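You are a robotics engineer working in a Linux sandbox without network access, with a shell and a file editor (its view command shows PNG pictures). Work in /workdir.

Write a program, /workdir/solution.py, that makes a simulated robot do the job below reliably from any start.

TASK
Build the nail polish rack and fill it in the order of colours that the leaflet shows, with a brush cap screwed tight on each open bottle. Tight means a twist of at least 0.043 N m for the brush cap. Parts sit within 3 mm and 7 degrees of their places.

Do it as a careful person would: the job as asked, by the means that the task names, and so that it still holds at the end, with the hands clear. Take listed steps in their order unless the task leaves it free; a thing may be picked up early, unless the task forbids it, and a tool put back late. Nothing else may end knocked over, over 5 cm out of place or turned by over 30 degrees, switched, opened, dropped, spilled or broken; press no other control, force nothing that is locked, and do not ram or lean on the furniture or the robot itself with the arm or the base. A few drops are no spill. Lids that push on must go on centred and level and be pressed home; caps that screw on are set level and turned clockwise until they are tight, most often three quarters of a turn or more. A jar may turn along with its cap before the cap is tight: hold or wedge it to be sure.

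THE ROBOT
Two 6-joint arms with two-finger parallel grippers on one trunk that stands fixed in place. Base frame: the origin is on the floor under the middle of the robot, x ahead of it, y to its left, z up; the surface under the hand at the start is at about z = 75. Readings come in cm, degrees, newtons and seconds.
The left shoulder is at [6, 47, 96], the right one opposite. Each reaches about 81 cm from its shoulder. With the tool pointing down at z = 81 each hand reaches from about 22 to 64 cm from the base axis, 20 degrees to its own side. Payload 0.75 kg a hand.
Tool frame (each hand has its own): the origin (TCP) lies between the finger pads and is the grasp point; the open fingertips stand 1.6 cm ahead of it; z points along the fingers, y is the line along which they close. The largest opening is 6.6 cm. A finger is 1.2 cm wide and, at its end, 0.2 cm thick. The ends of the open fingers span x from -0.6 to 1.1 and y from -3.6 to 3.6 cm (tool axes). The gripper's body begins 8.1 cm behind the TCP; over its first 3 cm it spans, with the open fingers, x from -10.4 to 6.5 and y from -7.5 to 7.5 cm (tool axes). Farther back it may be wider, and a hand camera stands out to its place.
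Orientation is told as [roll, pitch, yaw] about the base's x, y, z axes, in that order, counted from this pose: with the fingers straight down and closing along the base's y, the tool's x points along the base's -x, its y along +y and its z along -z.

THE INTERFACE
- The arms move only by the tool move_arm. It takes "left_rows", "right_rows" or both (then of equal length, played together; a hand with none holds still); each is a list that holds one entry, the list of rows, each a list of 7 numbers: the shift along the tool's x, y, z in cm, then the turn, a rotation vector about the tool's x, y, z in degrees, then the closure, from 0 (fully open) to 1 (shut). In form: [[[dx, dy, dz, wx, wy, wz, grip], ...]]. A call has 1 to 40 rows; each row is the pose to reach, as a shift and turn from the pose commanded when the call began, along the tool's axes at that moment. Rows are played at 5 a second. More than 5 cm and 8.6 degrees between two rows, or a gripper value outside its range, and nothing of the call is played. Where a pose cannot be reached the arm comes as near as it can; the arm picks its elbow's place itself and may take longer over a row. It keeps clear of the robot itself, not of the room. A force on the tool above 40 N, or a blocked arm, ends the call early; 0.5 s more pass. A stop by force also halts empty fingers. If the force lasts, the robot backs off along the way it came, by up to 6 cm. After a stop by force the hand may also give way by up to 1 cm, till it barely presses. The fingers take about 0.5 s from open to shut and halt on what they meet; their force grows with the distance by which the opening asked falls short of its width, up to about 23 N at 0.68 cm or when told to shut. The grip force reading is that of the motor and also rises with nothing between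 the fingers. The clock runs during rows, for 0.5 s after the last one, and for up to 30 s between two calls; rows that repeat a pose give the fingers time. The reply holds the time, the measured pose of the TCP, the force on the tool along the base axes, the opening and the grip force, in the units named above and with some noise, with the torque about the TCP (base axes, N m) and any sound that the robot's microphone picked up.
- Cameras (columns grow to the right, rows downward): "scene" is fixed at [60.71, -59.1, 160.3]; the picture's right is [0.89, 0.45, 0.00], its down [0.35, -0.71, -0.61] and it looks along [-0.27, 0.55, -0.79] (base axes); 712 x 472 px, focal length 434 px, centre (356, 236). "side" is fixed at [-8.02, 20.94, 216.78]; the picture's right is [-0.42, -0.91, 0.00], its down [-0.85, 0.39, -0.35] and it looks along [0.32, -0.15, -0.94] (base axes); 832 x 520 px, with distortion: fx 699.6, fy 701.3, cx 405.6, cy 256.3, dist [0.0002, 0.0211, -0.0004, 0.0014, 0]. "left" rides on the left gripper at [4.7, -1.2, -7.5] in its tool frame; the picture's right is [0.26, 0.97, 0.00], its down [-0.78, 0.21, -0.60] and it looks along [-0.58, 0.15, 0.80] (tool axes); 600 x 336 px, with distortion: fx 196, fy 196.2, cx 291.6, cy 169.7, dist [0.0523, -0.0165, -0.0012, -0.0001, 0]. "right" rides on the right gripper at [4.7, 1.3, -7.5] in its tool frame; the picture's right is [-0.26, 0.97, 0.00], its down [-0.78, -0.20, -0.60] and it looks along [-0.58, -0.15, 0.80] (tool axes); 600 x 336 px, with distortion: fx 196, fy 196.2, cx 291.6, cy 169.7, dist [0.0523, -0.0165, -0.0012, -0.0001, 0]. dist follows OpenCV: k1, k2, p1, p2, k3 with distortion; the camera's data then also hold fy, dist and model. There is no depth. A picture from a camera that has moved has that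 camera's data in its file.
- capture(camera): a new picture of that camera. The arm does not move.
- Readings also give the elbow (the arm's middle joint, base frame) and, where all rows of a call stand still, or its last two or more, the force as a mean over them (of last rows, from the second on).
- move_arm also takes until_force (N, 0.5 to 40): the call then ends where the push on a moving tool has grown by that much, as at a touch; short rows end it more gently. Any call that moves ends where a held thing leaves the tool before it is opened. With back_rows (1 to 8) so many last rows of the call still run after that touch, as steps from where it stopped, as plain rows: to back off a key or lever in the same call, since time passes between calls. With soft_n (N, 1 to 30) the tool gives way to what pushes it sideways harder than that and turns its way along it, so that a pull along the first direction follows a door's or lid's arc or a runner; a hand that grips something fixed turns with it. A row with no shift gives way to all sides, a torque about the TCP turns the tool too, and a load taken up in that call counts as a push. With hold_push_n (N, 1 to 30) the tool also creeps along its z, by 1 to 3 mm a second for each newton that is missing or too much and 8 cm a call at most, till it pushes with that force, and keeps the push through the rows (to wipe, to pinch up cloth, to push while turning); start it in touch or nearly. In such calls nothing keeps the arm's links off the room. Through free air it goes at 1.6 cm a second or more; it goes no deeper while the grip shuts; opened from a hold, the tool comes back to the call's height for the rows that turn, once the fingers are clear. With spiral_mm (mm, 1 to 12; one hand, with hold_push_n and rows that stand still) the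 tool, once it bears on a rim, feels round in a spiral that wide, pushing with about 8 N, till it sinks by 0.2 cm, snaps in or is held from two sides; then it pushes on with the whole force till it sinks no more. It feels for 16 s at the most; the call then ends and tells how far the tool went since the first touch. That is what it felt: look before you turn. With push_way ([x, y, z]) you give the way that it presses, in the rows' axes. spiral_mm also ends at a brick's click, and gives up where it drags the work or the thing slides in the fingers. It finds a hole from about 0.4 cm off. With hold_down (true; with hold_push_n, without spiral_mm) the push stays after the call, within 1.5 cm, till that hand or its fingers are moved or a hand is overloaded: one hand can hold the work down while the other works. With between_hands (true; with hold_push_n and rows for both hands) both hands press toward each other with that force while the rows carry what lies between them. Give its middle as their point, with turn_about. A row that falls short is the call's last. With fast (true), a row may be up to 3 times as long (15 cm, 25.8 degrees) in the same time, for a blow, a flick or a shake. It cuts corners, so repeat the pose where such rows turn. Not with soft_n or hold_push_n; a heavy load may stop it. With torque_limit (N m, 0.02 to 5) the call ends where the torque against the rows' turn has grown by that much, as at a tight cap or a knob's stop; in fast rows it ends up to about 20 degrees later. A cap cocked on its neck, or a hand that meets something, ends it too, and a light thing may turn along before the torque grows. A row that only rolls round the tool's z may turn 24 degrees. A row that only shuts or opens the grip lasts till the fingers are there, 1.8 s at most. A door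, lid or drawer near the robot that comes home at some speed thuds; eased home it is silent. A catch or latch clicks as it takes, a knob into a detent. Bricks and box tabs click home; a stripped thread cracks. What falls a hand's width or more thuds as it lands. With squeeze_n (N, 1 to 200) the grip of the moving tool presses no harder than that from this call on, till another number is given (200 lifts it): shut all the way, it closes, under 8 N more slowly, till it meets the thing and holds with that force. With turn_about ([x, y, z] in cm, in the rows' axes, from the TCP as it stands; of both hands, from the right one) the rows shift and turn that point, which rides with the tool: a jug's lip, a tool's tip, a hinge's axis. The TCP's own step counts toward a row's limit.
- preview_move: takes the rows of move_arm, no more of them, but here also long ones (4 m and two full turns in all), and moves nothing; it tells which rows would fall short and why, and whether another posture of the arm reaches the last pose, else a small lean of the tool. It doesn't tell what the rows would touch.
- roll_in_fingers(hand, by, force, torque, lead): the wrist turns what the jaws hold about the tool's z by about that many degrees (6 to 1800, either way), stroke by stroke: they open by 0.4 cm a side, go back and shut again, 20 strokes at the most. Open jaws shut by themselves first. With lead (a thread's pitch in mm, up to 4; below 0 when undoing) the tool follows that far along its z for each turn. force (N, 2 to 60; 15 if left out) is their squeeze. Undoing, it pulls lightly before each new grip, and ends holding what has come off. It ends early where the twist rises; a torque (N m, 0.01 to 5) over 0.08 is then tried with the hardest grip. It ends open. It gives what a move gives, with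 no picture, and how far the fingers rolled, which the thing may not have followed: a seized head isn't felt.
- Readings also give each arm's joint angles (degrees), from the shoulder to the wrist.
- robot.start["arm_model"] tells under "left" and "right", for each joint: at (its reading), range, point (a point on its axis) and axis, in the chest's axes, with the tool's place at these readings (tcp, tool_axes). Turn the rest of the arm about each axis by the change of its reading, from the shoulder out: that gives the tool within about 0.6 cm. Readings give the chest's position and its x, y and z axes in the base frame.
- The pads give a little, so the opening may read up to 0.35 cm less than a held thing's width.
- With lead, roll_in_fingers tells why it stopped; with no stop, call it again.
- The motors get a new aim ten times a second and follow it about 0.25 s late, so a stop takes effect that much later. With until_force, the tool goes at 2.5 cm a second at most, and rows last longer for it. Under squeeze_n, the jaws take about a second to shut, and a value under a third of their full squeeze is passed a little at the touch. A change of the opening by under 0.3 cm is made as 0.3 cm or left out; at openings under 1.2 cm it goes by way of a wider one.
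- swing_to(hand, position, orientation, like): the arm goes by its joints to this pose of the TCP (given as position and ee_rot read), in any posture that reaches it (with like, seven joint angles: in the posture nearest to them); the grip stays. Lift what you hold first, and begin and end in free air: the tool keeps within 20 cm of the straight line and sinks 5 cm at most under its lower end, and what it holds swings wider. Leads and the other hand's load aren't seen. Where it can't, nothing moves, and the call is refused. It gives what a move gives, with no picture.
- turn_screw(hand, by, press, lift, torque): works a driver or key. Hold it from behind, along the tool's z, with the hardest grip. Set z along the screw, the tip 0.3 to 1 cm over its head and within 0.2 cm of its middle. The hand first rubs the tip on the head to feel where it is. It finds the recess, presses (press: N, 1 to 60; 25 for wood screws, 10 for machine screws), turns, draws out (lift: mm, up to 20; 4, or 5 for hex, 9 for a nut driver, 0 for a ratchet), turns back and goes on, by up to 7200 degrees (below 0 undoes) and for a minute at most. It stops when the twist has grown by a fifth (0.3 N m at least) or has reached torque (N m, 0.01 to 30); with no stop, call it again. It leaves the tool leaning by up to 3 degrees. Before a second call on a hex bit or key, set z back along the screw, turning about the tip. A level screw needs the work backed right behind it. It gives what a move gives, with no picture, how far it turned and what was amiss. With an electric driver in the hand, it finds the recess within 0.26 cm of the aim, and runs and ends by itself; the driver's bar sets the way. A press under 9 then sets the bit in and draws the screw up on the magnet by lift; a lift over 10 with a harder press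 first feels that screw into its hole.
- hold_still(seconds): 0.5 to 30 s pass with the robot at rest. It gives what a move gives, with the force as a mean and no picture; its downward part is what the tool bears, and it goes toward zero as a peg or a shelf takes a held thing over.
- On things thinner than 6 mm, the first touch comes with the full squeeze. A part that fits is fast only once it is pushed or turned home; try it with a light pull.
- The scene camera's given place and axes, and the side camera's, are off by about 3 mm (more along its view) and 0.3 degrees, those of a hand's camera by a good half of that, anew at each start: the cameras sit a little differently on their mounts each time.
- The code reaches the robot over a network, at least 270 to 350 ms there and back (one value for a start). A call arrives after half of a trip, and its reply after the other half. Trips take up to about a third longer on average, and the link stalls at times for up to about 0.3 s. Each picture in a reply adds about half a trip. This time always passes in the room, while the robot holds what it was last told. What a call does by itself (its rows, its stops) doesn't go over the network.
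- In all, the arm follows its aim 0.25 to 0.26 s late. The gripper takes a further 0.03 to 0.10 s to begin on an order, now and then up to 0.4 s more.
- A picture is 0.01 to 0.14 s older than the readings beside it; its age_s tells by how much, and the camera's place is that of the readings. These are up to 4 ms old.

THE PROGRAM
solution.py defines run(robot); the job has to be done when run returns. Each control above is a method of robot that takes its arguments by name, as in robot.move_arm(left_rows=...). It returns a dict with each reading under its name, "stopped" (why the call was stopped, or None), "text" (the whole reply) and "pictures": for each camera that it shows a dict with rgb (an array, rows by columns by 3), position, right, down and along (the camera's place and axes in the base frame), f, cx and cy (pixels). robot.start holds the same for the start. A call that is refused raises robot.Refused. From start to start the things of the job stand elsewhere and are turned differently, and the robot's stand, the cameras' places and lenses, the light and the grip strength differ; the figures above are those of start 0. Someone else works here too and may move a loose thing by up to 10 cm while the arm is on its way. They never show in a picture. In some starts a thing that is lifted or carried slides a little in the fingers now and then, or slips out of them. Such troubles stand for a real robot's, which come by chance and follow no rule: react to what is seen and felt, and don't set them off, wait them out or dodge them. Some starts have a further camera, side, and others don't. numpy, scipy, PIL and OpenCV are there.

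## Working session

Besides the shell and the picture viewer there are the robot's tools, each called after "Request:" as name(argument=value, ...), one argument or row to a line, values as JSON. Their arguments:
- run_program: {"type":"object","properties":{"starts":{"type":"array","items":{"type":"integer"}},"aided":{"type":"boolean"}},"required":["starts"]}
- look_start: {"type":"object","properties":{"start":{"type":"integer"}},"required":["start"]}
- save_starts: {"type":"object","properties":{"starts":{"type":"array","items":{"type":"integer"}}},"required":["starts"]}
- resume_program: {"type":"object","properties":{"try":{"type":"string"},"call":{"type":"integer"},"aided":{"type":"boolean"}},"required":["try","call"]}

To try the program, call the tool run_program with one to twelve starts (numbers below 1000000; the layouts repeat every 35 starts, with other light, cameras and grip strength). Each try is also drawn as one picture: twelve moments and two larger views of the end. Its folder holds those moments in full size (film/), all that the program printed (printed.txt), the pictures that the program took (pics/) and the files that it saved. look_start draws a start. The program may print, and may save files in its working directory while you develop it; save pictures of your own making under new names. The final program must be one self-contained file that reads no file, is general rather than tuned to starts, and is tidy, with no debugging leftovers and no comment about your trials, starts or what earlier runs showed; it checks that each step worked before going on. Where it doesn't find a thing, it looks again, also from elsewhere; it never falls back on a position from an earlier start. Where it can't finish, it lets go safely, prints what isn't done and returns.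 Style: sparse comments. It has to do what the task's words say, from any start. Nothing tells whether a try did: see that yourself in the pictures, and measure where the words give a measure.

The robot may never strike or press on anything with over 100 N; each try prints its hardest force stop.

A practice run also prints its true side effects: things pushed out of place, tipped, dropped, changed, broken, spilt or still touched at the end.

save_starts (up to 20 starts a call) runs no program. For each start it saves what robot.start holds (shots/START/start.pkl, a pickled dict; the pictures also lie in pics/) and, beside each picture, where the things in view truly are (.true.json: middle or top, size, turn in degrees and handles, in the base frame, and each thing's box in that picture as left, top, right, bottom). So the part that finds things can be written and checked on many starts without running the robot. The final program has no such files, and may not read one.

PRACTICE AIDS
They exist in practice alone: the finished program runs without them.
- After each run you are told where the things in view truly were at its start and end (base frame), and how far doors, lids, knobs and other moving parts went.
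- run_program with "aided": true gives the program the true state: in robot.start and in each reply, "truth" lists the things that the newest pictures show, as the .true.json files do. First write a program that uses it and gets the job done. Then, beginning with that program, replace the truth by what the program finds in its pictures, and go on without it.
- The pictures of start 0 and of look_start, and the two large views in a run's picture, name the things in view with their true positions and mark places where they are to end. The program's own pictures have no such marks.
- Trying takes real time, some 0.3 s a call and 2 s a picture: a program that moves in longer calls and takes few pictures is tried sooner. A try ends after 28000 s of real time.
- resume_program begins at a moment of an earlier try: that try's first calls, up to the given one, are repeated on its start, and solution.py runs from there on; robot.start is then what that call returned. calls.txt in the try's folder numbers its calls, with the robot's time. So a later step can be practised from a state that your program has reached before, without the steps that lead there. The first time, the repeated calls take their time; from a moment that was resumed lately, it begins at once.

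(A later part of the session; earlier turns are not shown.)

```bash
cd /workdir; cat parts/n_job.py parts/m_screw.py
```

```text
# ---------------------------------------------------------------- the job

DOUBTFUL = 12


def straighten(cap):
    """A cap is round: roll its frame so that the grasps of a lying one lie level."""
    if cap.kind == 'cap' and abs(cap.T[2, 2]) < 0.8:
        cap.put(cap.T @ pose(rz(np.arctan2(-cap.T[2, 1], -cap.T[2, 0]) / RAD)), (0.15, 0.15, 0.1, 2, 2, 2))


def is_open(bottle):
    return bottle.shape is BOTTLE[False] or not bottle.tight


class Job:
    def __init__(self, robot):
        self.world = World(robot)
        self.order, self.shunned, self.lost = {}, [], []

    @property
    def base(self):
        return self.world.all('base')[0]

    def persist(self, step, *args, tries=6):
        """Do a step; after a mishap, free the hands, find what is lost and try again. Gives None if it cannot be done."""
        met = []
        for _ in range(tries):
            try:
                self.recover()
                return step(*args)
            except Failed as trouble:
                if str(trouble) not in met:
                    print(f'Trouble: {trouble}.')
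                met.append(str(trouble))
                log('TROUBLE', str(trouble), self.world.robot.n)  #dbg
                if isinstance(trouble, Lost) and trouble.thing not in self.lost:
                    self.lost.append(trouble.thing)
                checkpoint('trouble')  #dbg
                if met[-3:] == met[-1:] * 3:
                    break
        return None

    def recover(self):
        for arm in self.world.arms.values():
            if arm.held:
                self.empty(arm)
            elif arm.grip == 1:
                arm.release(min(arm.width + 1, OPEN))
        while self.lost:
            find_again(self.world, self.lost[0])
            self.count_caps(self.lost.pop(0))

    def count_caps(self, near):
        """There is a loose cap for each bare neck."""
        world, caps = self.world, self.world.all('cap')
        spare = len(caps) - sum(bottle.shape is BOTTLE[False] for bottle in world.all('bottle'))
        for cap in [cap for cap in caps if cap.missing][:max(spare, 0)]:
            world.forget(cap)
            self.lost = [thing for thing in self.lost if thing is not cap]
        if spare < 0:
            self.lost.append(world.expect('cap', CAP, near.last_seen if near.missing else near.middle))

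    def empty(self, arm):
        """Draw what a hand holds straight up, and set it down at a free spot."""
        world = self.world
        if joint_room(arm.solve(shift(0, 0, 4) @ arm.T)) > -3:
            arm.line(shift(0, 0, 4) @ arm.T, 0.5)
        for hanging in (False, True):
            places = [p for group in rest_places(world, arm.held, hanging=hanging) for p in group if p.holder not in self.lost]
            legs = [leg for leg in ends_for_held(world, arm, places) if leg.cost < np.inf]
            if legs:
                return Setter(world, min(legs, key=lambda leg: leg.cost + hanging * apply(leg.end.T, leg.end.goal.lead)[2])).run()
        raise Failed(f'there is no room to set the {arm.held} down')

    def carry(self, thing, leg):
        log('LEG', str(thing), leg.arm.name, leg.cost, leg.total, 'ROUGH' * leg.start.grasps.rough, leg.end.goal.final, 'w', leg.start.grasps.width[leg.k], 'tilts', angle(leg.start.tools[leg.k][:3, 2], -UP), angle(leg.end.tools[leg.k][:3, 2], -UP), np.array([leg.start.opening(leg.k), leg.end.opening(leg.k)]).ravel(), thing.middle, angle(thing.T[:3, 2], UP))  #dbg
        self.shunned.append((leg.arm, leg.start.tools[leg.k]))
        if leg.start.grasps.rough:
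            fetch(self.world, thing, leg)
        else:
            take(self.world, thing, leg)
            (Capper if thing.kind == 'cap' and leg.end.goal.final else Setter)(self.world, leg).run()
            self.shunned.clear()
        log('END', str(thing), leg.end.goal.offset(thing), gap(thing.T, leg.end.goal.T)[1], true_of(self.world, thing))  #dbg
        checkpoint('carried ' + str(thing))  #dbg

    def set_aside(self, things):
        """Move the first of these things that can be moved to a free spot."""
        for planner, thing in itertools.product((plan, plan_fetch), things):
            straighten(thing)
            leg = planner(self.world, thing, shunned=self.shunned)
            if leg.arm:
                return self.carry(thing, leg)
        raise Lost(things[-1], 'cannot be taken')

    def neighbours(self, thing, point):
        far = {t: np.linalg.norm(apply(t.T, t.shape.skin) - point, axis=1).min() for t in self.world.loose()}
        return sorted((t for t in far if far[t] < 13 and t is not thing), key=far.get)

    def make_way(self, thing, places):
        """Move what keeps the hand from a thing or from its place; or else the thing itself, into the open."""
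        near = self.neighbours(thing, thing.middle) + self.neighbours(thing, places[0].T[:3, 3])
        for ignoring in [[t] for t in near[:4]] + [near] * (len(near) > 1):
            if plan(self.world, thing, places, self.shunned, ignoring=ignoring).total < DOUBTFUL:
                return self.set_aside(ignoring)
        leg = plan_fetch(self.world, thing, self.shunned)
        if leg.arm:
            return self.carry(thing, leg)
        return self.set_aside(near + [thing])

    def bring(self, things, places, attempt):
        """Make the next move that brings one of these things to one of these places."""
        loose = [t for t in things if t in self.world.loose()]
        if not loose:
            raise Lost(next(t for t in things if not t.place), 'is missing')
        for thing in loose:
            straighten(thing)
        legs = {t: plan(self.world, t, places, self.shunned, True) for t in loose}
        if min(leg.total for leg in legs.values()) > EXTRA_LEG + 1.5:
            legs = {t: plan(self.world, t, places, self.shunned) for t in loose}
        thing = min(loose, key=lambda t: legs[t].total)
        if legs[thing].arm:
            self.carry(thing, legs[thing])
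        else:
            self.make_way(loose[attempt % len(loose)], places)

    def fill(self, things, places):
        """The one of these things that sits at one of these places; if none does, one is put there."""
        for attempt in range(9):
            for thing, place in itertools.product(things, places):
                if thing.place and thing.place.holder is place.holder and norm((thing.place.T - place.T)[:3, 3]) < 1:
                    return thing
                if not thing.place and place.holds(thing):
                    thing.hand_over(place.holder)
                    thing.place = place
                    return thing
            self.bring(things, places, attempt)
        raise Failed(f'no way was found to put the {things[0]} in its place')

    def place_base(self):
        """Drag the base to where both hands can work on it."""
        world, stuck = self.world, []
        for _ in range(10):
            site = choose_site(world, self.base, self.order, stuck)
            if site is None:
                break
            way, arm, grasp, blocking = site
            world.kept_free = [(T, BASE.solids + (0, 0, 0, 2, 2, 0, 0)) for T in way]
            if not blocking:
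                drag(world, self.base, arm, grasp, way[-1])
                checkpoint('dragged')  #dbg
            elif any(planner(world, thing).arm for planner in (plan, plan_fetch) for thing in blocking):
                self.set_aside(blocking)
            else:
                stuck += blocking
        world.kept_free = []

    def set_sides(self):
        if not any(thing.holder is self.base for thing in self.world.things):
            self.place_base()
        slots = [side_places(self.base, x) for x in both(SLOT_X)]
        slots.sort(key=lambda places: -norm(places[0].T[:3, 3] - SHOULDER['left']))
        return [self.fill(self.world.all('side'), places) for places in slots]

    def set_tiers(self):
        """Front to back, as the fingers need the room behind each tier."""
        return {row: self.fill(self.world.all('tier'), tier_places(self.base, row)) for row in (-1, 0, 1)}

    def set_bottle(self, bottle):
        row, column = self.order[bottle.colour]
        return self.fill([bottle], bottle_places(self.set_tiers()[row], row, column))

    def set_cap(self, bottle):
        for attempt in range(9):
            if bottle.shape is BOTTLE[True]:
                return
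            self.count_caps(bottle)
            self.bring(self.world.all('cap'), cap_places(bottle), attempt)
        raise Failed(f'no way was found to put a cap on the {bottle}')

    def close(self, bottle):
        bottle.tight = False
        self.set_bottle(bottle)
        try:
            self.set_cap(bottle)
            screw(self.world, bottle)
        except Failed:
            self.lost.insert(0, bottle)
            raise
        bottle.tight = True
        checkpoint('screwed')  #dbg

    def build(self):
        """The leaflet's steps: the sides, the tiers, the bottles from the back row to the front, the caps."""
        def rank(bottle):
            row, column = self.order[bottle.colour]
            pocket = apply(self.base.T, pocket_pose(row, column)[:3, 3])
            return -row, bottle.shape is BOTTLE[True], -norm(pocket - SHOULDER['right'])

        if not (self.persist(self.set_sides, tries=10) and self.persist(self.set_tiers, tries=10)):
            return
        bottles = sorted(self.world.all('bottle'), key=rank)
        for bottle in bottles * 2:
            if not bottle.place:
                self.persist(self.set_bottle, bottle)
        for bottle in sorted(bottles, key=lambda b: self.order[b.colour][0]):
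            if bottle.place and is_open(bottle):
                self.persist(self.close, bottle)

    def inspect(self):
        """Look over the bottles in the rack once more."""
        world, bottles, views = self.world, [b for b in self.world.all('bottle') if b.place], []
        arm = world.nearest_first(self.base.at)[0]
        world.open_up(arm)
        world.park(arm.other)
        for bottle in bottles[::3]:
            if world.turn_to(arm, bottle, views):
                views += world.look(arm)
        for bottle in bottles:
            bottle.doubt((0.05, 0.05, 0.1, 1, 1, 1))
            if confirm(world, bottle, views, (0.3, 0.3, 0.6, 8, 8, 8)) is False or not bottle.place.holds(bottle):
                self.lost.append(bottle)
        log('inspected', [str(t) for t in self.lost])  #dbg
        self.recover()

    def undone(self):
        if not self.order:
            return ['nothing has been built']
        things = self.world.things
        return ([f'the {t} is not in its place' for t in things if t.kind in ('side', 'tier', 'bottle') and not t.place]
                + [f'the {t} has no tight cap' for t in things if is_open(t) and not t.missing])

    def withdraw(self):
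        for arm in self.world.arms.values():
            self.world.park(arm)
        return True

    def lay_down(self):
        """The last resort: lower what is still held till it touches, and let go."""
        for arm in self.world.arms.values():
            if arm.held:
                hull = apply(arm.held.T, arm.held.shape.skin)
                arm.line(shift(0, 0, (ground(self.world, hull) - hull[:, 2]).max()) @ arm.T, 0.4, until_force=8)
                let_go(arm, None, min(arm.width + 1.5, OPEN))
        self.withdraw()

    def do(self):
        self.order = survey(self.world)
        checkpoint('surveyed')  #dbg
        for _ in range(3):
            self.build()
            self.persist(self.inspect, tries=2)
            if not self.undone():
                break
        self.persist(self.withdraw)


def run(robot):
    job = Job(robot)
    try:
        job.do()
    except Failed as trouble:
        print(f'Stopped: {trouble}.')
    finally:
        with contextlib.suppress(Failed):
            job.lay_down()
    print(f'Not done: {"; ".join(job.undone())}.' if job.undone() else 'The rack is built and filled, and all caps are tight.')


# ---------------------------------------------------------------- screwing a cap on

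PITCH, CAP_WIDTH, GRIP_HEIGHT, HOVER = 0.33, 1.65, CAP_SEAT + 1.55, 3.6
ROLL_LIMIT, LEAST_TURN, NEARLY_HOME, MOST_TURN = 146, 300, 630, 1500
SCREW_SQUEEZE, TIGHT = 19, 0.06
LOWERING = np.array([0, 1, 0, 0, 0, 0])


class Twister:
    """A hand that stands straight over a bottle and rolls about the bottle's axis, feeling the twist step by step."""

    def __init__(self, world, bottle):
        self.world, self.bottle = world, bottle
        self.arm = world.nearest_first(bottle.at)[0]
        self.idle, self.felt = [], [0.0]

    def joints(self, roll, away=(0, 0, 0)):
        """Joint angles with the wrist on the bottle's axis, at a roll, and the fingertips round the cap."""
        at = apply(self.bottle.T, (0, 0, NECK_TOP))
        at[2] = self.bottle.place.T[2, 3] + GRIP_HEIGHT
        tips, yaw = pose(ry(-PAD_X / (HAND + TIP) / RAD)) @ shift(-PAD_X, 0, -TIP), 0
        for _ in range(3):
            q = self.arm.solve(pose(rz(yaw) @ FINGERS_DOWN, at + away) @ tips)
            if q is None:
                raise Failed(f'the hand does not reach over the {self.bottle}')
            yaw += wrap(q[5] - roll)
        return q

    def tool(self, roll, height=0.0):
        return self.arm.pose_of(self.joints(roll, height * UP))

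    def opening(self, roll):
        solids = self.world.obstacles(without=[self.bottle])
        return next((width for width in (4.2, 3.4) if clearance(solids, self.tool(roll), width) > 0.1), 2.8)

    def feel_friction(self):
        for roll in range(10, 60, 10):
            self.arm.sweep([self.joints(roll - ROLL_LIMIT, HOVER * UP)])
            self.idle.append(self.arm.torque)
        log('idle', np.array(self.idle))  #dbg

    def grip(self, roll):
        """True if the cap is between the fingers."""
        arm = self.arm
        arm.sweep([self.joints(roll, HOVER * UP)])
        if abs(arm.width - self.opening(roll)) > 0.3:
            arm.open_to(self.opening(roll))
        self.world.track(self.bottle, self.world.look(arm), 0.1)
        arm.line(self.tool(roll, 1.4), 0.5)
        if arm.miss(self.tool(roll, 1.4))[2] > 0.8:
            return False
        arm.trim(self.tool(roll, 1.4), 0.1, weights=(1, 1, 0.15))
        arm.line(self.tool(roll), 0.35)
        log('twister', arm.miss(self.tool(roll)), arm.width, state(arm))  #dbg
        return arm.shut_on(CAP_WIDTH, SCREW_SQUEEZE)

    def is_tight(self):
        """The fewer readings speak for it, the higher they have to be."""
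        return any(sum(self.felt[-count:]) > TIGHT * np.sqrt(8 * count) for count in range(2, 9))

    def stride(self):
        if max(self.felt[-2:]) > 0.8 * TIGHT:
            return 8
        return 49 if self.bottle.turned < NEARLY_HOME else 18

    def roll(self, sense):
        """Roll while bearing down, so that the bottle stays in its pocket, till the cap is tight or the wrist is at its end."""
        arm = self.arm
        away, width = arm.miss(self.tool(arm.q[5]))[2] * UP, arm.width
        while sense * arm.q[5] < ROLL_LIMIT - 5 and arm.width > width - 0.15 and not self.is_tight():
            start, by = arm.q[5], sense * min(self.stride(), ROLL_LIMIT - sense * arm.q[5])
            turns = np.linspace(0, by, int(abs(by) / 7.5) + 2)[1:]
            path = [self.joints(start + turned, away - PITCH * turned / 360 * UP) for turned in turns]
            if arm.follow(path, False, arm.bearing(arm.T[:3, 3], 2), LOWERING)['stopped']:
                return
            away = away - PITCH * by / 360 * UP - 0.4 * arm.miss(self.tool(arm.q[5])) * (1, 1, 0)
            away[:2] = np.clip(away[:2], -0.3, 0.3)
            self.bottle.turned = max(self.bottle.turned + by, 0)
            if sense > 0:
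                self.felt.append(arm.torque - np.median(self.idle))
                self.idle += [arm.torque] * bool(self.felt[-1] < TIGHT)
            log('rolled', arm.q[5], self.bottle.turned, 'felt %.3f tq %.3f' % (self.felt[-1], arm.torque), away, arm.miss(self.tool(arm.q[5])), state(arm))  #dbg

    def stroke(self, sense):
        arm = self.arm
        if self.grip(-sense * ROLL_LIMIT):
            self.roll(sense)
        held = abs(arm.width - CAP_WIDTH) < 0.45
        arm.release(min(self.opening(arm.q[5]), 3.4))
        arm.line(self.tool(arm.q[5], HOVER), 0.7)
        if not held:
            raise Lost(self.bottle, 'has no cap where the fingers feel for it')

    def tighten(self):
        """Turn the cap stroke by stroke till it resists with more than the twist that is asked for."""
        bottle = self.bottle
        for _ in range(9):
            self.stroke(1)
            checkpoint('stroke')  #dbg
            if self.is_tight() and bottle.turned > LEAST_TURN:
                return
            if self.is_tight():
                # A cap that binds this early is cocked.
                self.felt = [0.0]
                self.stroke(-1)
            elif bottle.turned > MOST_TURN:
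                break
        raise Failed(f'the cap on the {bottle} does not tighten')


def screw(world, bottle):
    hand = Twister(world, bottle)
    world.park(hand.arm.other)
    world.go(hand.arm, hand.joints(-ROLL_LIMIT, HOVER * UP))
    hand.feel_friction()
    hand.tighten()
```

Request:
run_program(
  starts=[2,4],
)

```text
start 2: the program ran to its end; ended at 396 s after 174 calls; force stops 0; side effects: none; picture: runs/050_start2/film.png
truly, at the start (base frame, cm): polish rack base middle [45.3, -2.7, 75.7], turned -91.0 degrees; stepped side middle [33.1, 16.3, 80.1], turned -89.0 degrees; stepped side middle [48.2, 16.6, 80.1], turned -89.0 degrees; pocket tier middle [30.9, 31.3, 76.4], turned -89.0 degrees; pocket tier middle [39.9, 31.4, 76.4], turned -89.0 degrees; pocket tier middle [48.9, 31.6, 76.4], turned -89.0 degrees; polish bottle middle [58.2, -44.0, 76.3], turned 102.0 degrees; polish bottle middle [39.7, -29.0, 79.1], turned -119.0 degrees; polish bottle middle [30.4, -37.3, 79.1], turned 76.0 degrees; polish bottle middle [39.6, -46.8, 79.1], turned 139.0 degrees; polish bottle middle [24.8, -39.1, 78.0], turned 173.0 degrees; polish bottle middle [34.1, -32.6, 79.1], turned 24.0 degrees; polish bottle middle [25.2, -44.3, 78.0], turned -79.0 degrees; polish bottle middle [33.3, -47.5, 78.0], turned 32.0 degrees; polish bottle middle [43.8, -40.5, 78.0], turned 165.0 degrees; brush cap middle [55.0, -14.7, 75.9], turned -153.0 degrees
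truly, at the end (base frame, cm): polish rack base middle [45.3, -2.7, 75.7], turned -91.0 degrees; stepped side middle [33.1, 16.3, 80.1], turned -89.0 degrees; stepped side middle [48.2, 16.6, 80.1], turned -89.0 degrees; pocket tier middle [30.9, 31.3, 76.4], turned -89.0 degrees; pocket tier middle [39.9, 31.4, 76.4], turned -89.0 degrees; pocket tier middle [48.9, 31.6, 76.4], turned -89.0 degrees; polish bottle middle [58.2, -44.0, 76.3], turned 102.0 degrees; polish bottle middle [39.7, -29.0, 79.1], turned -119.0 degrees; polish bottle middle [30.4, -37.3, 79.1], turned 76.0 degrees; polish bottle middle [39.6, -46.8, 79.1], turned 139.0 degrees; polish bottle middle [24.8, -39.2, 78.0], turned 173.0 degrees; polish bottle middle [34.1, -32.6, 79.1], turned 24.0 degrees; polish bottle middle [25.7, -48.1, 76.9], turned 107.0 degrees; polish bottle middle [33.4, -47.6, 78.0], turned 31.0 degrees; polish bottle middle [43.8, -40.5, 78.0], turned 165.0 degrees; brush cap middle [55.0, -14.7, 75.9], turned -153.0 degrees

start 4: the program ran to its end; ended at 356 s after 159 calls; force stops 0; side effects: none; picture: runs/050_start4/film.png
truly, at the start (base frame, cm): polish rack base middle [38.7, -10.8, 75.7], turned 96.0 degrees; stepped side middle [32.9, 9.1, 80.1], turned -87.0 degrees; stepped side middle [48.1, 9.8, 80.1], turned -87.0 degrees; pocket tier middle [26.4, 27.0, 76.4], turned 86.0 degrees; pocket tier middle [39.3, 24.4, 76.4], turned -87.0 degrees; pocket tier middle [53.4, 25.0, 76.4], turned 137.0 degrees; polish bottle middle [46.2, -49.6, 79.1], turned -119.0 degrees; polish bottle middle [32.9, -46.2, 79.1], turned -69.0 degrees; polish bottle middle [26.0, -20.5, 76.3], turned 76.0 degrees; polish bottle middle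 [24.6, -37.4, 79.1], turned 134.0 degrees; polish bottle middle [41.6, -35.1, 78.0], turned 85.0 degrees; polish bottle middle [30.3, -52.8, 79.1], turned -158.0 degrees; polish bottle middle [27.9, -45.6, 78.0], turned 11.0 degrees; polish bottle middle [38.6, -25.9, 78.0], turned -76.0 degrees; polish bottle middle [38.2, -45.4, 78.0], turned 82.0 degrees; brush cap middle [48.5, -31.3, 76.5], turned 93.0 degrees
truly, at the end (base frame, cm): polish rack base middle [38.7, -10.8, 75.7], turned 96.0 degrees; stepped side middle [32.9, 9.1, 80.1], turned -87.0 degrees; stepped side middle [48.1, 9.8, 80.1], turned -87.0 degrees; pocket tier middle [26.4, 27.0, 76.4], turned 86.0 degrees; pocket tier middle [39.3, 24.4, 76.4], turned -87.0 degrees; pocket tier middle [53.4, 25.0, 76.4], turned 137.0 degrees; polish bottle middle [46.2, -49.6, 79.1], turned -119.0 degrees; polish bottle middle [32.9, -46.2, 79.1], turned -69.0 degrees; polish bottle middle [26.0, -20.5, 76.3], turned 76.0 degrees; polish bottle middle [24.6, -37.4, 79.1], turned 134.0 degrees; polish bottle middle [41.6, -35.1, 78.0], turned 85.0 degrees; polish bottle middle [30.3, -52.8, 79.1], turned -158.0 degrees; polish bottle middle [28.0, -46.4, 78.0], turned 13.0 degrees; polish bottle middle [38.6, -25.9, 78.0], turned -76.0 degrees; polish bottle middle [38.3, -45.4, 78.0], turned 82.0 degrees; brush cap middle [48.2, -31.3, 76.5], turned 176.0 degrees
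```

```bash
cd /workdir; cat parts/j_handle.py
```

```text
# ---------------------------------------------------------------- taking things and putting them down

PECKS = 0.15 * np.array([(0, 0), (0, 0), (1, 0), (-1, 0), (0, 1), (0, -1)])


def confirm(world, thing, views, spread):
    """Look for a thing where it should be, then around there. Answers as World.track does."""
    found = world.track(thing, views)
    if found is False:
        before = world.known.P.copy()
        thing.doubt(spread)
        found = bool(world.track(thing, views, 0.08))
        if not found:
            world.known.P[:] = before
    return found


def check_on(world, thing, arms, spread=(0.6, 0.6, 0.2, 3, 3, 12)):
    """New pictures that have to show a thing, unless it is out of sight."""
    views = world.look(*arms, but=thing)
    if confirm(world, thing, views, spread) is False:
        raise Lost(thing)
    return views


def descend(world, arm, thing, grasp, width, opening):
    """Go down by sight till the thing is between the fingers. Gives the tool's miss in its own axes."""
    def tool(height):
        return backed(thing.T @ grasp, height)

    world.park(arm.other)
    arm.open_to(opening)
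    world.go(arm, tool(5.5))
    was = thing.T
    for height, step in ((2.0, 0.8), (0, 0.5)):
        thing.doubt((0.05, 0.05, 0.02, 0.3, 0.3, 1))
        check_on(world, thing, [arm])
        if max(np.divide(gap(was @ grasp, thing.T @ grasp), (1.0, 12))) > 1:
            raise Lost(thing, 'has moved')
        if height and norm(arm.miss(tool(5.5))) > 0.5:
            arm.line(tool(5.0))
        if not height and opening - width < 1:
            arm.trim(tool(2.0), 0.12, tries=3)
            arm.trim(tool(1.2), 0.07, tries=5)
        arm.line(tool(height), step)
    arm.trim(tool(0), 0.14, tries=3)
    log('at grasp', arm.miss(tool(0)), state(arm))  #dbg
    return untwist(inv(arm.T) @ thing.T @ grasp)


def give_up_grasp(arm, thing, opening):
    arm.release(opening)
    arm.line(backed(arm.T, 5))
    thing.doubt((0.2, 0.2, 0.03, 0.1, 0.1, 2))
    raise Lost(thing, 'is not between the fingers')


def pinch(world, arm, thing, grasp, width, opening):
    miss = descend(world, arm, thing, grasp, width, opening)
    if norm(miss[:3]) > 0.6 or not arm.shut_on(width):
        log('missed', miss, width, arm.width)  #dbg
        give_up_grasp(arm, thing, opening)
    return miss


def take(world, thing, leg):
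    arm, grasps, k = leg.arm, leg.start.grasps, leg.k
    miss = pinch(world, arm, thing, grasps.T[k], grasps.width[k], leg.start.opening(k)[1])
    thing.put(twist(miss * (1, 0, 1, 0, 1, 0)) @ inv(grasps.T[k]), (0.12, 0.03, 0.12, 1.2, 2.5, 4 if grasps.round[k] else 1.2), arm)
    arm.held, thing.place, thing.mirages = thing, None, []
    arm.line(shift(0, 0, 1.6) @ arm.T, 0.5)
    arm.line(backed(arm.T, 2.5))
    check_hold(world, arm, world.look(arm))
    log('in hand', untwist(thing.local @ grasps.T[k]), thing.spread_from(arm, (0, 0, 0)), arm.width)  #dbg


def fetch(world, thing, leg):
    """Move a thing into the open with a light, rough grasp. How it comes to lie there has to be seen."""
    arm, grasps, k = leg.arm, leg.start.grasps, leg.k
    opening = leg.start.opening(k)[1]
    descend(world, arm, thing, grasps.T[k], grasps.width[k], opening)
    arm.shut_on(grasps.width[k], 10)
    log('rough', grasps.width[k], arm.width)  #dbg
    if arm.width < 0.1:
        give_up_grasp(arm, thing, opening)
    thing.hand_over(arm)
    arm.held, arm.held_width = thing, 0.6 * (arm.width > 0.6)
    tool = leg.end.goal.T @ inv(thing.local)
    arm.line(backed(arm.T, 4), 0.5)
    world.go(arm, backed(tool, 3), 0.6)
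    arm.line(shift(0, 0, 0.1) @ tool, 0.4)
    let_go(arm, None, min(max(opening, arm.width + 2), OPEN))
    if not seek(world, thing, 6):
        raise Lost(thing)


def check_hold(world, arm, views):
    """See how the hand holds its thing now."""
    arm.held.doubt((0.03, 0.005, 0.03, 0.1, 0.6, 0.1))
    return confirm(world, arm.held, views, (0.4, 0.02, 0.4, 1, 10, 1))


def let_go(arm, holder, opening):
    thing, arm.held = arm.held, None
    thing.hand_over(holder)
    arm.release(opening)
    arm.line(backed(arm.T, 5), 0.6)
    thing.doubt((0.1, 0.1, 0.1, 1.5, 1.5, 1))


class Setter:
    """A hand that sets its thing into a place by sight and by touch, watched by the other hand where it is tight."""

    def __init__(self, world, leg):
        self.world, self.leg, self.place = world, leg, leg.end.goal
        self.arm, self.thing, self.eyes = leg.arm, leg.arm.held, [leg.arm]
        self.top, self.lead = max(self.place.mouths, default=0), self.place.lead

    def tool(self, height, aside=(0, 0)):
        return shift(aside[0], aside[1], height) @ self.place.T @ inv(self.thing.local)

    def offset(self):
        return self.place.offset(self.thing, self.lead)

    def call_other(self, views=None):
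        called = self.world.turn_to(self.arm.other, self.thing, [eye.view for eye in self.eyes] if views is None else views)
        self.eyes = [self.arm, self.arm.other] if called else [self.arm]
        return called

    def observe(self, tries=1):
        """Look at the thing and its place, from so many sides at the most. True if the thing showed."""
        world, holder = self.world, self.place.holder
        for attempt in range(tries if self.place.mouths else 1):
            if attempt and not self.call_other():
                break
            if self.thing.kind == 'side' and holder.kind == 'base':
                views = check_on(world, holder, self.eyes, (0.6, 0.6, 0, 0, 0, 4))
            else:
                views = world.look(*self.eyes)
            if check_hold(world, self.arm, views):
                return True
        return False

    def prepare(self, attempt):
        """Make sure where the thing and its place are, before they meet."""
        if self.place.mouths and (len(self.eyes) == 1 and (self.thing.kind != 'bottle' or attempt) or attempt == 2):
            self.call_other()
        return self.observe(3) or not self.place.mouths

    def check_room(self):
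        """A thing that has slid in the fingers calls for another pose of the hand."""
        if max(np.divide(gap(inv(self.thing.local), self.leg.end.grasps.T[self.leg.k]), (0.5, 8))) > 1:
            self.leg = ends_for_held(self.world, self.arm, [self.place])[0]
            log('slid', self.leg.cost)  #dbg
            if self.leg.cost == np.inf:
                raise Failed(f'the {self.thing} has slid in the fingers')

    def press(self, to, aside, force, sway=0.0):
        before = self.offset()[2]
        self.arm.press(self.tool(to, aside), apply(self.thing.T, self.lead), force, sway, sway * self.place.twirl)
        log('press', to, force, sway, self.offset(), state(self.arm))  #dbg
        return before - self.offset()[2]

    def is_past(self, mouth):
        return self.offset()[2] < mouth - min(0.4, mouth / 2)

    def peck(self, mouth, aside):
        self.arm.trim(self.tool(mouth + 0.3, aside), 0.08, apply(self.thing.local, self.lead), weights=(1, 1, 0.3))
        log('near', self.offset())  #dbg
        self.press(mouth - 0.5, aside, 0, self.place.sway)
        return self.is_past(mouth)

    def enter(self, mouth, aside):
        """Lead the thing past one rim. True if it went in."""
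        self.arm.line(self.tool(mouth + 0.3, aside), 0.4)
        self.peck(mouth, aside)
        for force in (1.5, 2.5):
            if not self.is_past(mouth):
                self.press(self.offset()[2] - 0.2, aside, force, 0.2)
        return self.is_past(mouth)

    def sink(self):
        tight = bool(self.place.mouths)
        force = 1.0 * tight
        while self.offset()[2] > 0.05 and force < (6 if tight else 3):
            sway = 0.15 * (tight and force > 1 and self.offset()[2] > 0.2)
            if self.press(max(self.offset()[2] - 0.4, -0.15), self.offset(), force, sway) < 0.1:
                force += 2
        self.arm.line(self.arm.T, free=False)

    def is_in(self):
        """A bottle drops the last bit by itself."""
        if self.place.mouths:
            return self.place.holds(self.thing, 0.3 * (self.thing.kind == 'bottle'))
        return self.offset()[2] < self.place.slack

    def run(self):
        world, arm, thing, place = self.world, self.arm, self.thing, self.place
        self.check_room()
        world.go(arm, self.tool(self.top + 3))
        self.observe()
        for attempt, aside in enumerate(PECKS[:4 if thing.kind == 'bottle' else None] @ place.T[:2, :2].T):
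            self.check_room()
            arm.line(self.tool(self.top + 0.9), 0.5)
            if not self.prepare(attempt):
                raise Failed(f'the {thing} cannot be made out in the fingers')
            log('hover', place.offset(thing), thing.spread_from(place.holder or arm, place.lead))  #dbg
            if all(self.enter(mouth, aside) for mouth in place.mouths):
                self.sink()
            thing.doubt((0.05, 0.01, 0.05, 0.5, 2, 0.5))
            self.observe(3)
            log('sunk', place.offset(thing), gap(thing.T, place.T)[1], place.rise(thing))  #dbg
            if self.is_in():
                return self.finish()
            arm.line(self.tool(self.top + 0.5, self.offset()), 0.3)
        arm.line(self.tool(self.top + 3))
        raise Lost(place.holder, f'does not take the {thing}') if place.final else Failed(f'the {thing} does not come to rest')

    def finish(self):
        thing, place = self.thing, self.place
        let_go(self.arm, place.holder, self.leg.end.opening(self.leg.k)[1])
        thing.place = place if place.final else None
        if confirm(self.world, thing, self.world.look(*self.eyes, but=thing), (0.6, 0.6, 0.3, 5, 5, 12)) is False:
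            raise Lost(thing)
        if place.final and not place.holds(thing):
            raise Lost(thing, 'does not sit right')


class Capper(Setter):
    """A hand that leads a cap's brush into a bottle, and then the cap over the neck."""

    def observe(self, tries=1):
        views = self.world.look(*self.eyes)
        self.world.track(self.place.holder, views)
        return check_hold(self.world, self.arm, views)

    def prepare(self, attempt):
        """The hand's own camera sees the cap end on, so the other one has to see the brush from two sides."""
        world, bottle, views, sightings = self.world, self.place.holder, [], []
        self.lead = self.place.lead
        self.thing.doubt((0.12, 0.01, 0.12, 0.5, 6, 0.5))
        while len(views) < 4 and len(sightings) < 2 and self.call_other(views):
            views += world.look(self.arm.other)
            found = world.track(bottle, views[-1:])
            if world.track(self.thing, views[-1:]) and found:
                sightings.append(views[-1])
            log('sighted', self.offset(), self.thing.spread_from(bottle, self.lead))  #dbg
        if is_covered(world, bottle, views):
            raise Lost(bottle, 'shows no bare neck')
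        return bool(sightings) or self.observe()

    def enter(self, mouth, aside):
        if mouth == self.top:
            return super().enter(mouth, aside)
        self.lead = self.place.lead + (self.top - mouth) * UP
        for height in (mouth + 0.8, mouth + 0.3):
            self.arm.line(self.tool(height, aside), 0.4)
            log('brush', self.place.offset(self.thing), self.offset())  #dbg
            # A brush that is beside the neck stops on the bottle's shoulder.
            if self.offset()[2] > height + 0.38:
                return False
        self.observe()
        return norm(self.place.offset(self.thing)[:2]) < 0.6 and any(self.peck(mouth, aside + 0.8 * more) for more in PECKS)

    def finish(self):
        world, bottle = self.world, self.place.holder
        let_go(self.arm, bottle, self.leg.end.opening(self.leg.k)[1])
        world.forget(self.thing)
        bottle.shape, bottle.turned = BOTTLE[True], 0.0
        if is_covered(world, bottle, world.look(*self.eyes)) is False:
            raise Lost(bottle, 'has not kept its cap')
```

```bash
cd /workdir; for r in 050_start2 050_start4; do echo == $r; ./lg $r 'AFTER|sighted|neck|brush|TROUBLE|sunk|END|LEG|near|press' | cut -c1-200; done
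```

```text
== 050_start2
LEG cap right 2.89 2.89 True w 1.70 tilts 45.82 44.41 [.19 3.5 .6 2.9 ] [25.97 -16.56 75.73] 90.82
sighted [-.27 -.2 3.75] [.15 .06 .07 .79 2.32 1.85]
 neck purple bottle [.86]
near [-.02 -.07 3.1 ]
press 2.32 0 .00 [.24 .24 2.71] F [-. 3. 22.] w 1.67
press 2.51 1.50 .20 [-.17 -.13 2.25] F [-4. 2. 3.] w 1.67
brush [.05 -.1 1.2 ] [.05 -.1 1.2 ]
brush [.05 -.09 .71] [.04 -.09 .71]
near [-.03 -.05 .63]
press -.08 0 .00 [-.01 -.01 -.13] F [1. -1. 5.] w 1.56
sunk [-.03 .01 -.14] .22 -.14
 neck purple bottle [.21]
END cap [-.03 .01 -.14] .21 
 neck purple bottle [.2 .64]
AFTER purple bottle True 3
LEG cap right 3.30 3.30 True w 1.70 tilts 29.81 59.55 [.26 3.5 .6 2.9 ] [41.73 -22.63 76.41] 89.81
sighted [-.02 .15 3.73] [.3 .07 .14 .66 6.17 1.62]
 neck pink bottle []
near [-.05 .01 3.09]
press 2.32 0 .00 [-.01 -.04 2.28] F [-6. 4. 5.] w 1.67
brush [.02 -.08 1.24] [.01 -.08 1.24]
brush [-. -.01 .69] [-.01 -.01 .69]
near [-.04 .05 .66]
press -.08 0 .00 [.01 .07 .27] F [-7. 3. 16.] w 1.67
near [.05 -.08 .76]
press -.08 0 .00 [.09 -. .27] F [-1. -2. 13.] w 1.67
near [.05 -.01 .76]
press -.08 0 .00 [.19 .11 .27] F [-8. 4. 15.] w 1.67
near [-.09 -.01 .68]
press -.08 0 .00 [-.07 .1 .27] F [-6. 4. 16.] w 1.67
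near [.02 .13 .72]
press -.08 0 .00 [.06 .12 .25] F [-7. 5. 14.] w 1.67
near [-.01 -.15 .74]
press -.08 0 .00 [.08 -.08 .28] F [-7. 4. 14.] w 1.67
sunk [-.01 .08 .29] 1.35 .29
 neck pink bottle []
END cap [-.01 .08 .29] 1.33 
 neck pink bottle [.15 .1 ]
 neck pink bottle [.15 .1 ]
AFTER pink bottle True 2
 neck teal bottle [.81 .76]
 neck teal bottle [.81 .75]
AFTER teal bottle False [np.False_, np.False_]
== 050_start4
LEG cap right 2.90 2.90 True w 1.70 tilts 39.38 51.61 [.28 2.9 .55 2.9 ] [31.65 -39.43 76.38] 91.88
sighted [-.16 .13 3.64] [.31 .07 .14 .64 6.14 1.7 ]
 neck purple bottle []
near [.04 -.04 3.1 ]
press 2.32 0 .00 [.16 .08 2.75] F [-. -2. 19.] w 1.64
press 2.55 1.50 .20 [.09 .17 2.69] F [-. 2. 18.] w 1.64
press 2.49 2.50 .20 [-.14 -.36 2.14] F [-3. 3. 4.] w 1.64
brush [.07 -.05 1.21] [.05 -.04 1.21]
brush [-. -. .78] [-.01 . .78]
near [-.05 .02 .7 ]
press -.08 0 .00 [.1 .12 .26] F [-2. -. 17.] w 1.64
near [-.01 -.01 .66]
press -.08 0 .00 [.08 .12 .24] F [-8. 3. 16.] w 1.64
near [.15 .05 .65]
press -.08 0 .00 [.09 -.03 -.08] F [-3. 3. 8.] w 1.64
sunk [.07 -.14 -.06] 1.73 -.06
 neck purple bottle [.16]
END cap [.07 -.13 -.05] 1.75 
 neck purple bottle [.14 .21]
 neck purple bottle [.12]
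AFTER purple bottle True 3
LEG cap right 5.25 5.25 True w 1.70 tilts 30.54 59.30 [-.02 2.5 .6 2.9 ] [47.2 -35.99 76.47] 87.03
sighted [-.13 .11 3.66] [.28 .08 .15 1.63 5.94 1.63]
 neck brown bottle []
near [.03 -.04 3.17]
press 2.32 0 .00 [-.01 .03 2.27] F [-4. 1. 4.] w 1.69
brush [-.01 -.02 1.21] [-.02 -.03 1.21]
brush [.01 -.04 .68] [-.01 -.03 .68]
near [.04 -.03 .67]
press -.08 0 .00 [.11 -.06 .32] F [-9. 4. 12.] w 1.68
near [.04 -.03 .81]
press -.08 0 .00 [-.03 -. -.08] F [-8. 4. 7.] w 1.67
sunk [-.01 .04 -.1 ] .75 -.10
 neck brown bottle [.13]
END cap [-.02 .04 -.1 ] .75 
 neck brown bottle [.15 .13]
 neck brown bottle [.15 .15]
AFTER brown bottle True 2
 neck teal bottle [.73]
 neck teal bottle [.84]
AFTER teal bottle False [np.False_, np.False_]
```

```bash
cd /workdir; ./lg 050_start2 | cut -c1-220 | sed -n '1,400p' | grep -n -A200 'LEG' | head -150
```

```text
193:LEG cap right 2.89 2.89 True w 1.70 tilts 45.82 44.41 [.19 3.5 .6 2.9 ] [25.97 -16.56 75.73] 90.82
194- ends .90 -1.78 .65 .00
195- cap b3.5 n61 s0.90 x1 
196- tray b1.7 n19 s1.00 x0 
197- ends .89 2.02 .31 -12.00
198- cap b1.4 n61 s0.89 x6 
199-at grasp [.01 -.05 .02] F [-7. -5. 6.] w 3.50
200- tray b1.2 n13 s0.92 x1 
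201-in hand [. . .02 -. -.17 . ] [.12 .03 .12 2.96 2.57 2.95] 1.67
202- tray b1.2 n38 s0.88 x6 
203- purple bottle b0.7 n37 s0.66 x3 
204- cap b3.2 n18 s0.63 x6 
205- tray b1.2 n27 s0.83 x0 
206- purple bottle b0.5 n40 s0.76 x1 
207- cap b1.0 n31 s0.86 x9 
208-sighted [-.27 -.2 3.75] [.15 .06 .07 .79 2.32 1.85]
209- neck purple bottle [.86]
210-hover [-.27 -.2 3.75] [.15 .06 .07 .79 2.32 1.85]
211-near [-.02 -.07 3.1 ]
212-press 2.32 0 .00 [.24 .24 2.71] F [-. 3. 22.] w 1.67
213-press 2.51 1.50 .20 [-.17 -.13 2.25] F [-4. 2. 3.] w 1.67
214-brush [.05 -.1 1.2 ] [.05 -.1 1.2 ]
215-brush [.05 -.09 .71] [.04 -.09 .71]
216- tray b0.9 n24 s0.86 x1 
217- cap b2.6 n12 s0.17 x3 NO
218- cap b10.9 n12 s0.50 x4 NO
219-near [-.03 -.05 .63]
220-press -.08 0 .00 [-.01 -.01 -.13] F [1. -1. 5.] w 1.56
221- tray b0.6 n24 s0.88 x1 
222- cap b3.3 n12 s0.33 x3 NO
223- cap b11.1 n12 s0.50 x4 NO
224-sunk [-.03 .01 -.14] .22 -.14
225- tray b0.5 n30 s0.79 x1 
226- neck purple bottle [.21]
227-END cap [-.03 .01 -.14] .21 
228-== ck 97 carried cap t=241 cpu=25
229- tray b0.4 n34 s0.83 x0 
230- tray b0.8 n33 s0.79 x2 
231- neck purple bottle [.2 .64]
232- plain .13 .39
233- purple bottle b0.9 n109 s0.24 x2 NO
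234- purple bottle b9.3 n109 s0.18 x4 NO
235- tray b0.9 n41 s0.87 x1 
236- tray b0.7 n76 s0.89 x5 
237- tray b0.8 n56 s0.88 x1 
238- base b1.1 n61 s0.99 x0 
239- tray b0.6 n65 s0.99 x1 
240- pinned purple bottle 1.11 .89 .81
241- pinned purple bottle 1.11 .87 .80
242- pinned purple bottle 1.11 .84 .66
243- pinned purple bottle 1.11 1.04 .65
244- pinned purple bottle 1.11 1.03 .68
245- pinned purple bottle 1.11 .58 .37
246- purple bottle b4.7 n251 s0.67 x1 
247-find purple bottle True [25.89 -49.68 76.94] 87.62
248-AFTER purple bottle True 3
249:LEG cap right 3.30 3.30 True w 1.70 tilts 29.81 59.55 [.26 3.5 .6 2.9 ] [41.73 -22.63 76.41] 89.81
250- base b1.3 n38 s0.80 x1 
251- tray b0.9 n55 s0.96 x4 
252- ends .64 6.00 .55 -11.87
253- cap b2.4 n64 s0.64 x7 
254- base b1.2 n28 s0.71 x0 
255- tray b0.7 n38 s0.87 x2 
256- ends .75 .00 .52 -12.00
257- cap b1.2 n65 s0.75 x4 
258-at grasp [.01 .03 .08] F [15. 8. 8.] w 3.43
259- base b1.1 n45 s0.75 x10 
260- tray b0.9 n42 s0.98 x8 
261- cap b2.4 n40 s0.80 x3 
262-in hand [-.07 .01 -. .07 .66 -1.37] [.05 .02 .03 .4 1.66 1.39] 1.67
263- base b0.7 n60 s0.60 x0 NO
264- tray b0.9 n32 s0.97 x0 
265- cap b0.7 n38 s0.62 x0 
266- tray b0.9 n29 s1.00 x0 
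267-sighted [-.02 .15 3.73] [.3 .07 .14 .66 6.17 1.62]
268- neck pink bottle []
269- base b0.4 n52 s0.56 x3 NO
270- tray b0.5 n27 s0.99 x1 
271- pink bottle b1.6 n41 s0.93 x1 
272- cap b1.8 n38 s0.61 x3 
273-hover [-. -. 3.67] [.15 .03 .04 .44 2.14 1.6 ]
274-near [-.05 .01 3.09]
275-press 2.32 0 .00 [-.01 -.04 2.28] F [-6. 4. 5.] w 1.67
276-brush [.02 -.08 1.24] [.01 -.08 1.24]
277-brush [-. -.01 .69] [-.01 -.01 .69]
278- base b0.4 n32 s0.51 x0 NO
279- tray b0.8 n27 s0.93 x3 
280- pink bottle b0.9 n63 s0.88 x3 
281- cap b0.8 n30 s0.66 x0 
282-near [-.04 .05 .66]
283-press -.08 0 .00 [.01 .07 .27] F [-7. 3. 16.] w 1.67
284-near [.05 -.08 .76]
285-press -.08 0 .00 [.09 -. .27] F [-1. -2. 13.] w 1.67
286-near [.05 -.01 .76]
287-press -.08 0 .00 [.19 .11 .27] F [-8. 4. 15.] w 1.67
288-near [-.09 -.01 .68]
289-press -.08 0 .00 [-.07 .1 .27] F [-6. 4. 16.] w 1.67
290-near [.02 .13 .72]
291-press -.08 0 .00 [.06 .12 .25] F [-7. 5. 14.] w 1.67
292-near [-.01 -.15 .74]
293-press -.08 0 .00 [.08 -.08 .28] F [-7. 4. 14.] w 1.67
294- base b0.5 n30 s0.49 x0 NO
295- tray b0.9 n29 s0.96 x0 
296- pink bottle b0.9 n50 s0.93 x8 
297- cap b1.1 n29 s0.79 x1 
298-sunk [-.01 .08 .29] 1.35 .29
299- base b0.4 n59 s0.61 x0 
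300- tray b0.4 n31 s0.95 x1 
301- neck pink bottle []
302-END cap [-.01 .08 .29] 1.33 
303-== ck 157 carried cap t=358 cpu=29
304- base b0.5 n25 s0.57 x2 NO
305- tray b0.9 n40 s0.42 x1 NO
306- tray b0.7 n12 s0.85 x0 
307- neck pink bottle [.15 .1 ]
308- plain .44 .56
309- pink bottle b1.0 n198 s0.44 x10 NO
310- pink bottle b9.3 n198 s0.66 x9 
311- neck pink bottle [.15 .1 ]
312-AFTER pink bottle True 2
313- tray b0.4 n12 s0.78 x0 
314- tray b0.9 n32 s0.95 x0 
315- neck teal bottle [.81 .76]
316- teal bottle b0.8 n129 s0.91 x3 
317- neck teal bottle [.81 .75]
318- tray b0.8 n78 s0.92 x1 
319- tray b0.7 n45 s0.98 x1 
320- base b0.6 n77 s0.96 x0 
321- tray b0.5 n66 s0.96 x2 
322- side b0.3 n13 s0.93 x0 
323- tray b0.9 n65 s0.92 x1 
324- ends .49 .00 .48 -10.86
325- pinned cap .41 .35 .49
326- ends .51 .00 .45 -4.35
327- pinned cap .41 .38 .51
328- ends .67 -13.94 .81 .72
329- pinned cap .41 .36 .67
330- ends .53 4.00 .56 .00
331- pinned cap .21 .28 .53
332- ends .45 7.45 .54 .00
333- pinned cap .21 .14 .45
334- ends .46 -2.20 .27 -2.59
335- pinned cap .21 .19 .46
336- ends .65 -10.84 .78 14.53
337- REVERSED
338- cap b5.6 n130 s0.78 x2 
339-find cap True [25.04 -45.83 78.09] 118.92
340-AFTER teal bottle False [np.False_, np.False_]
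```

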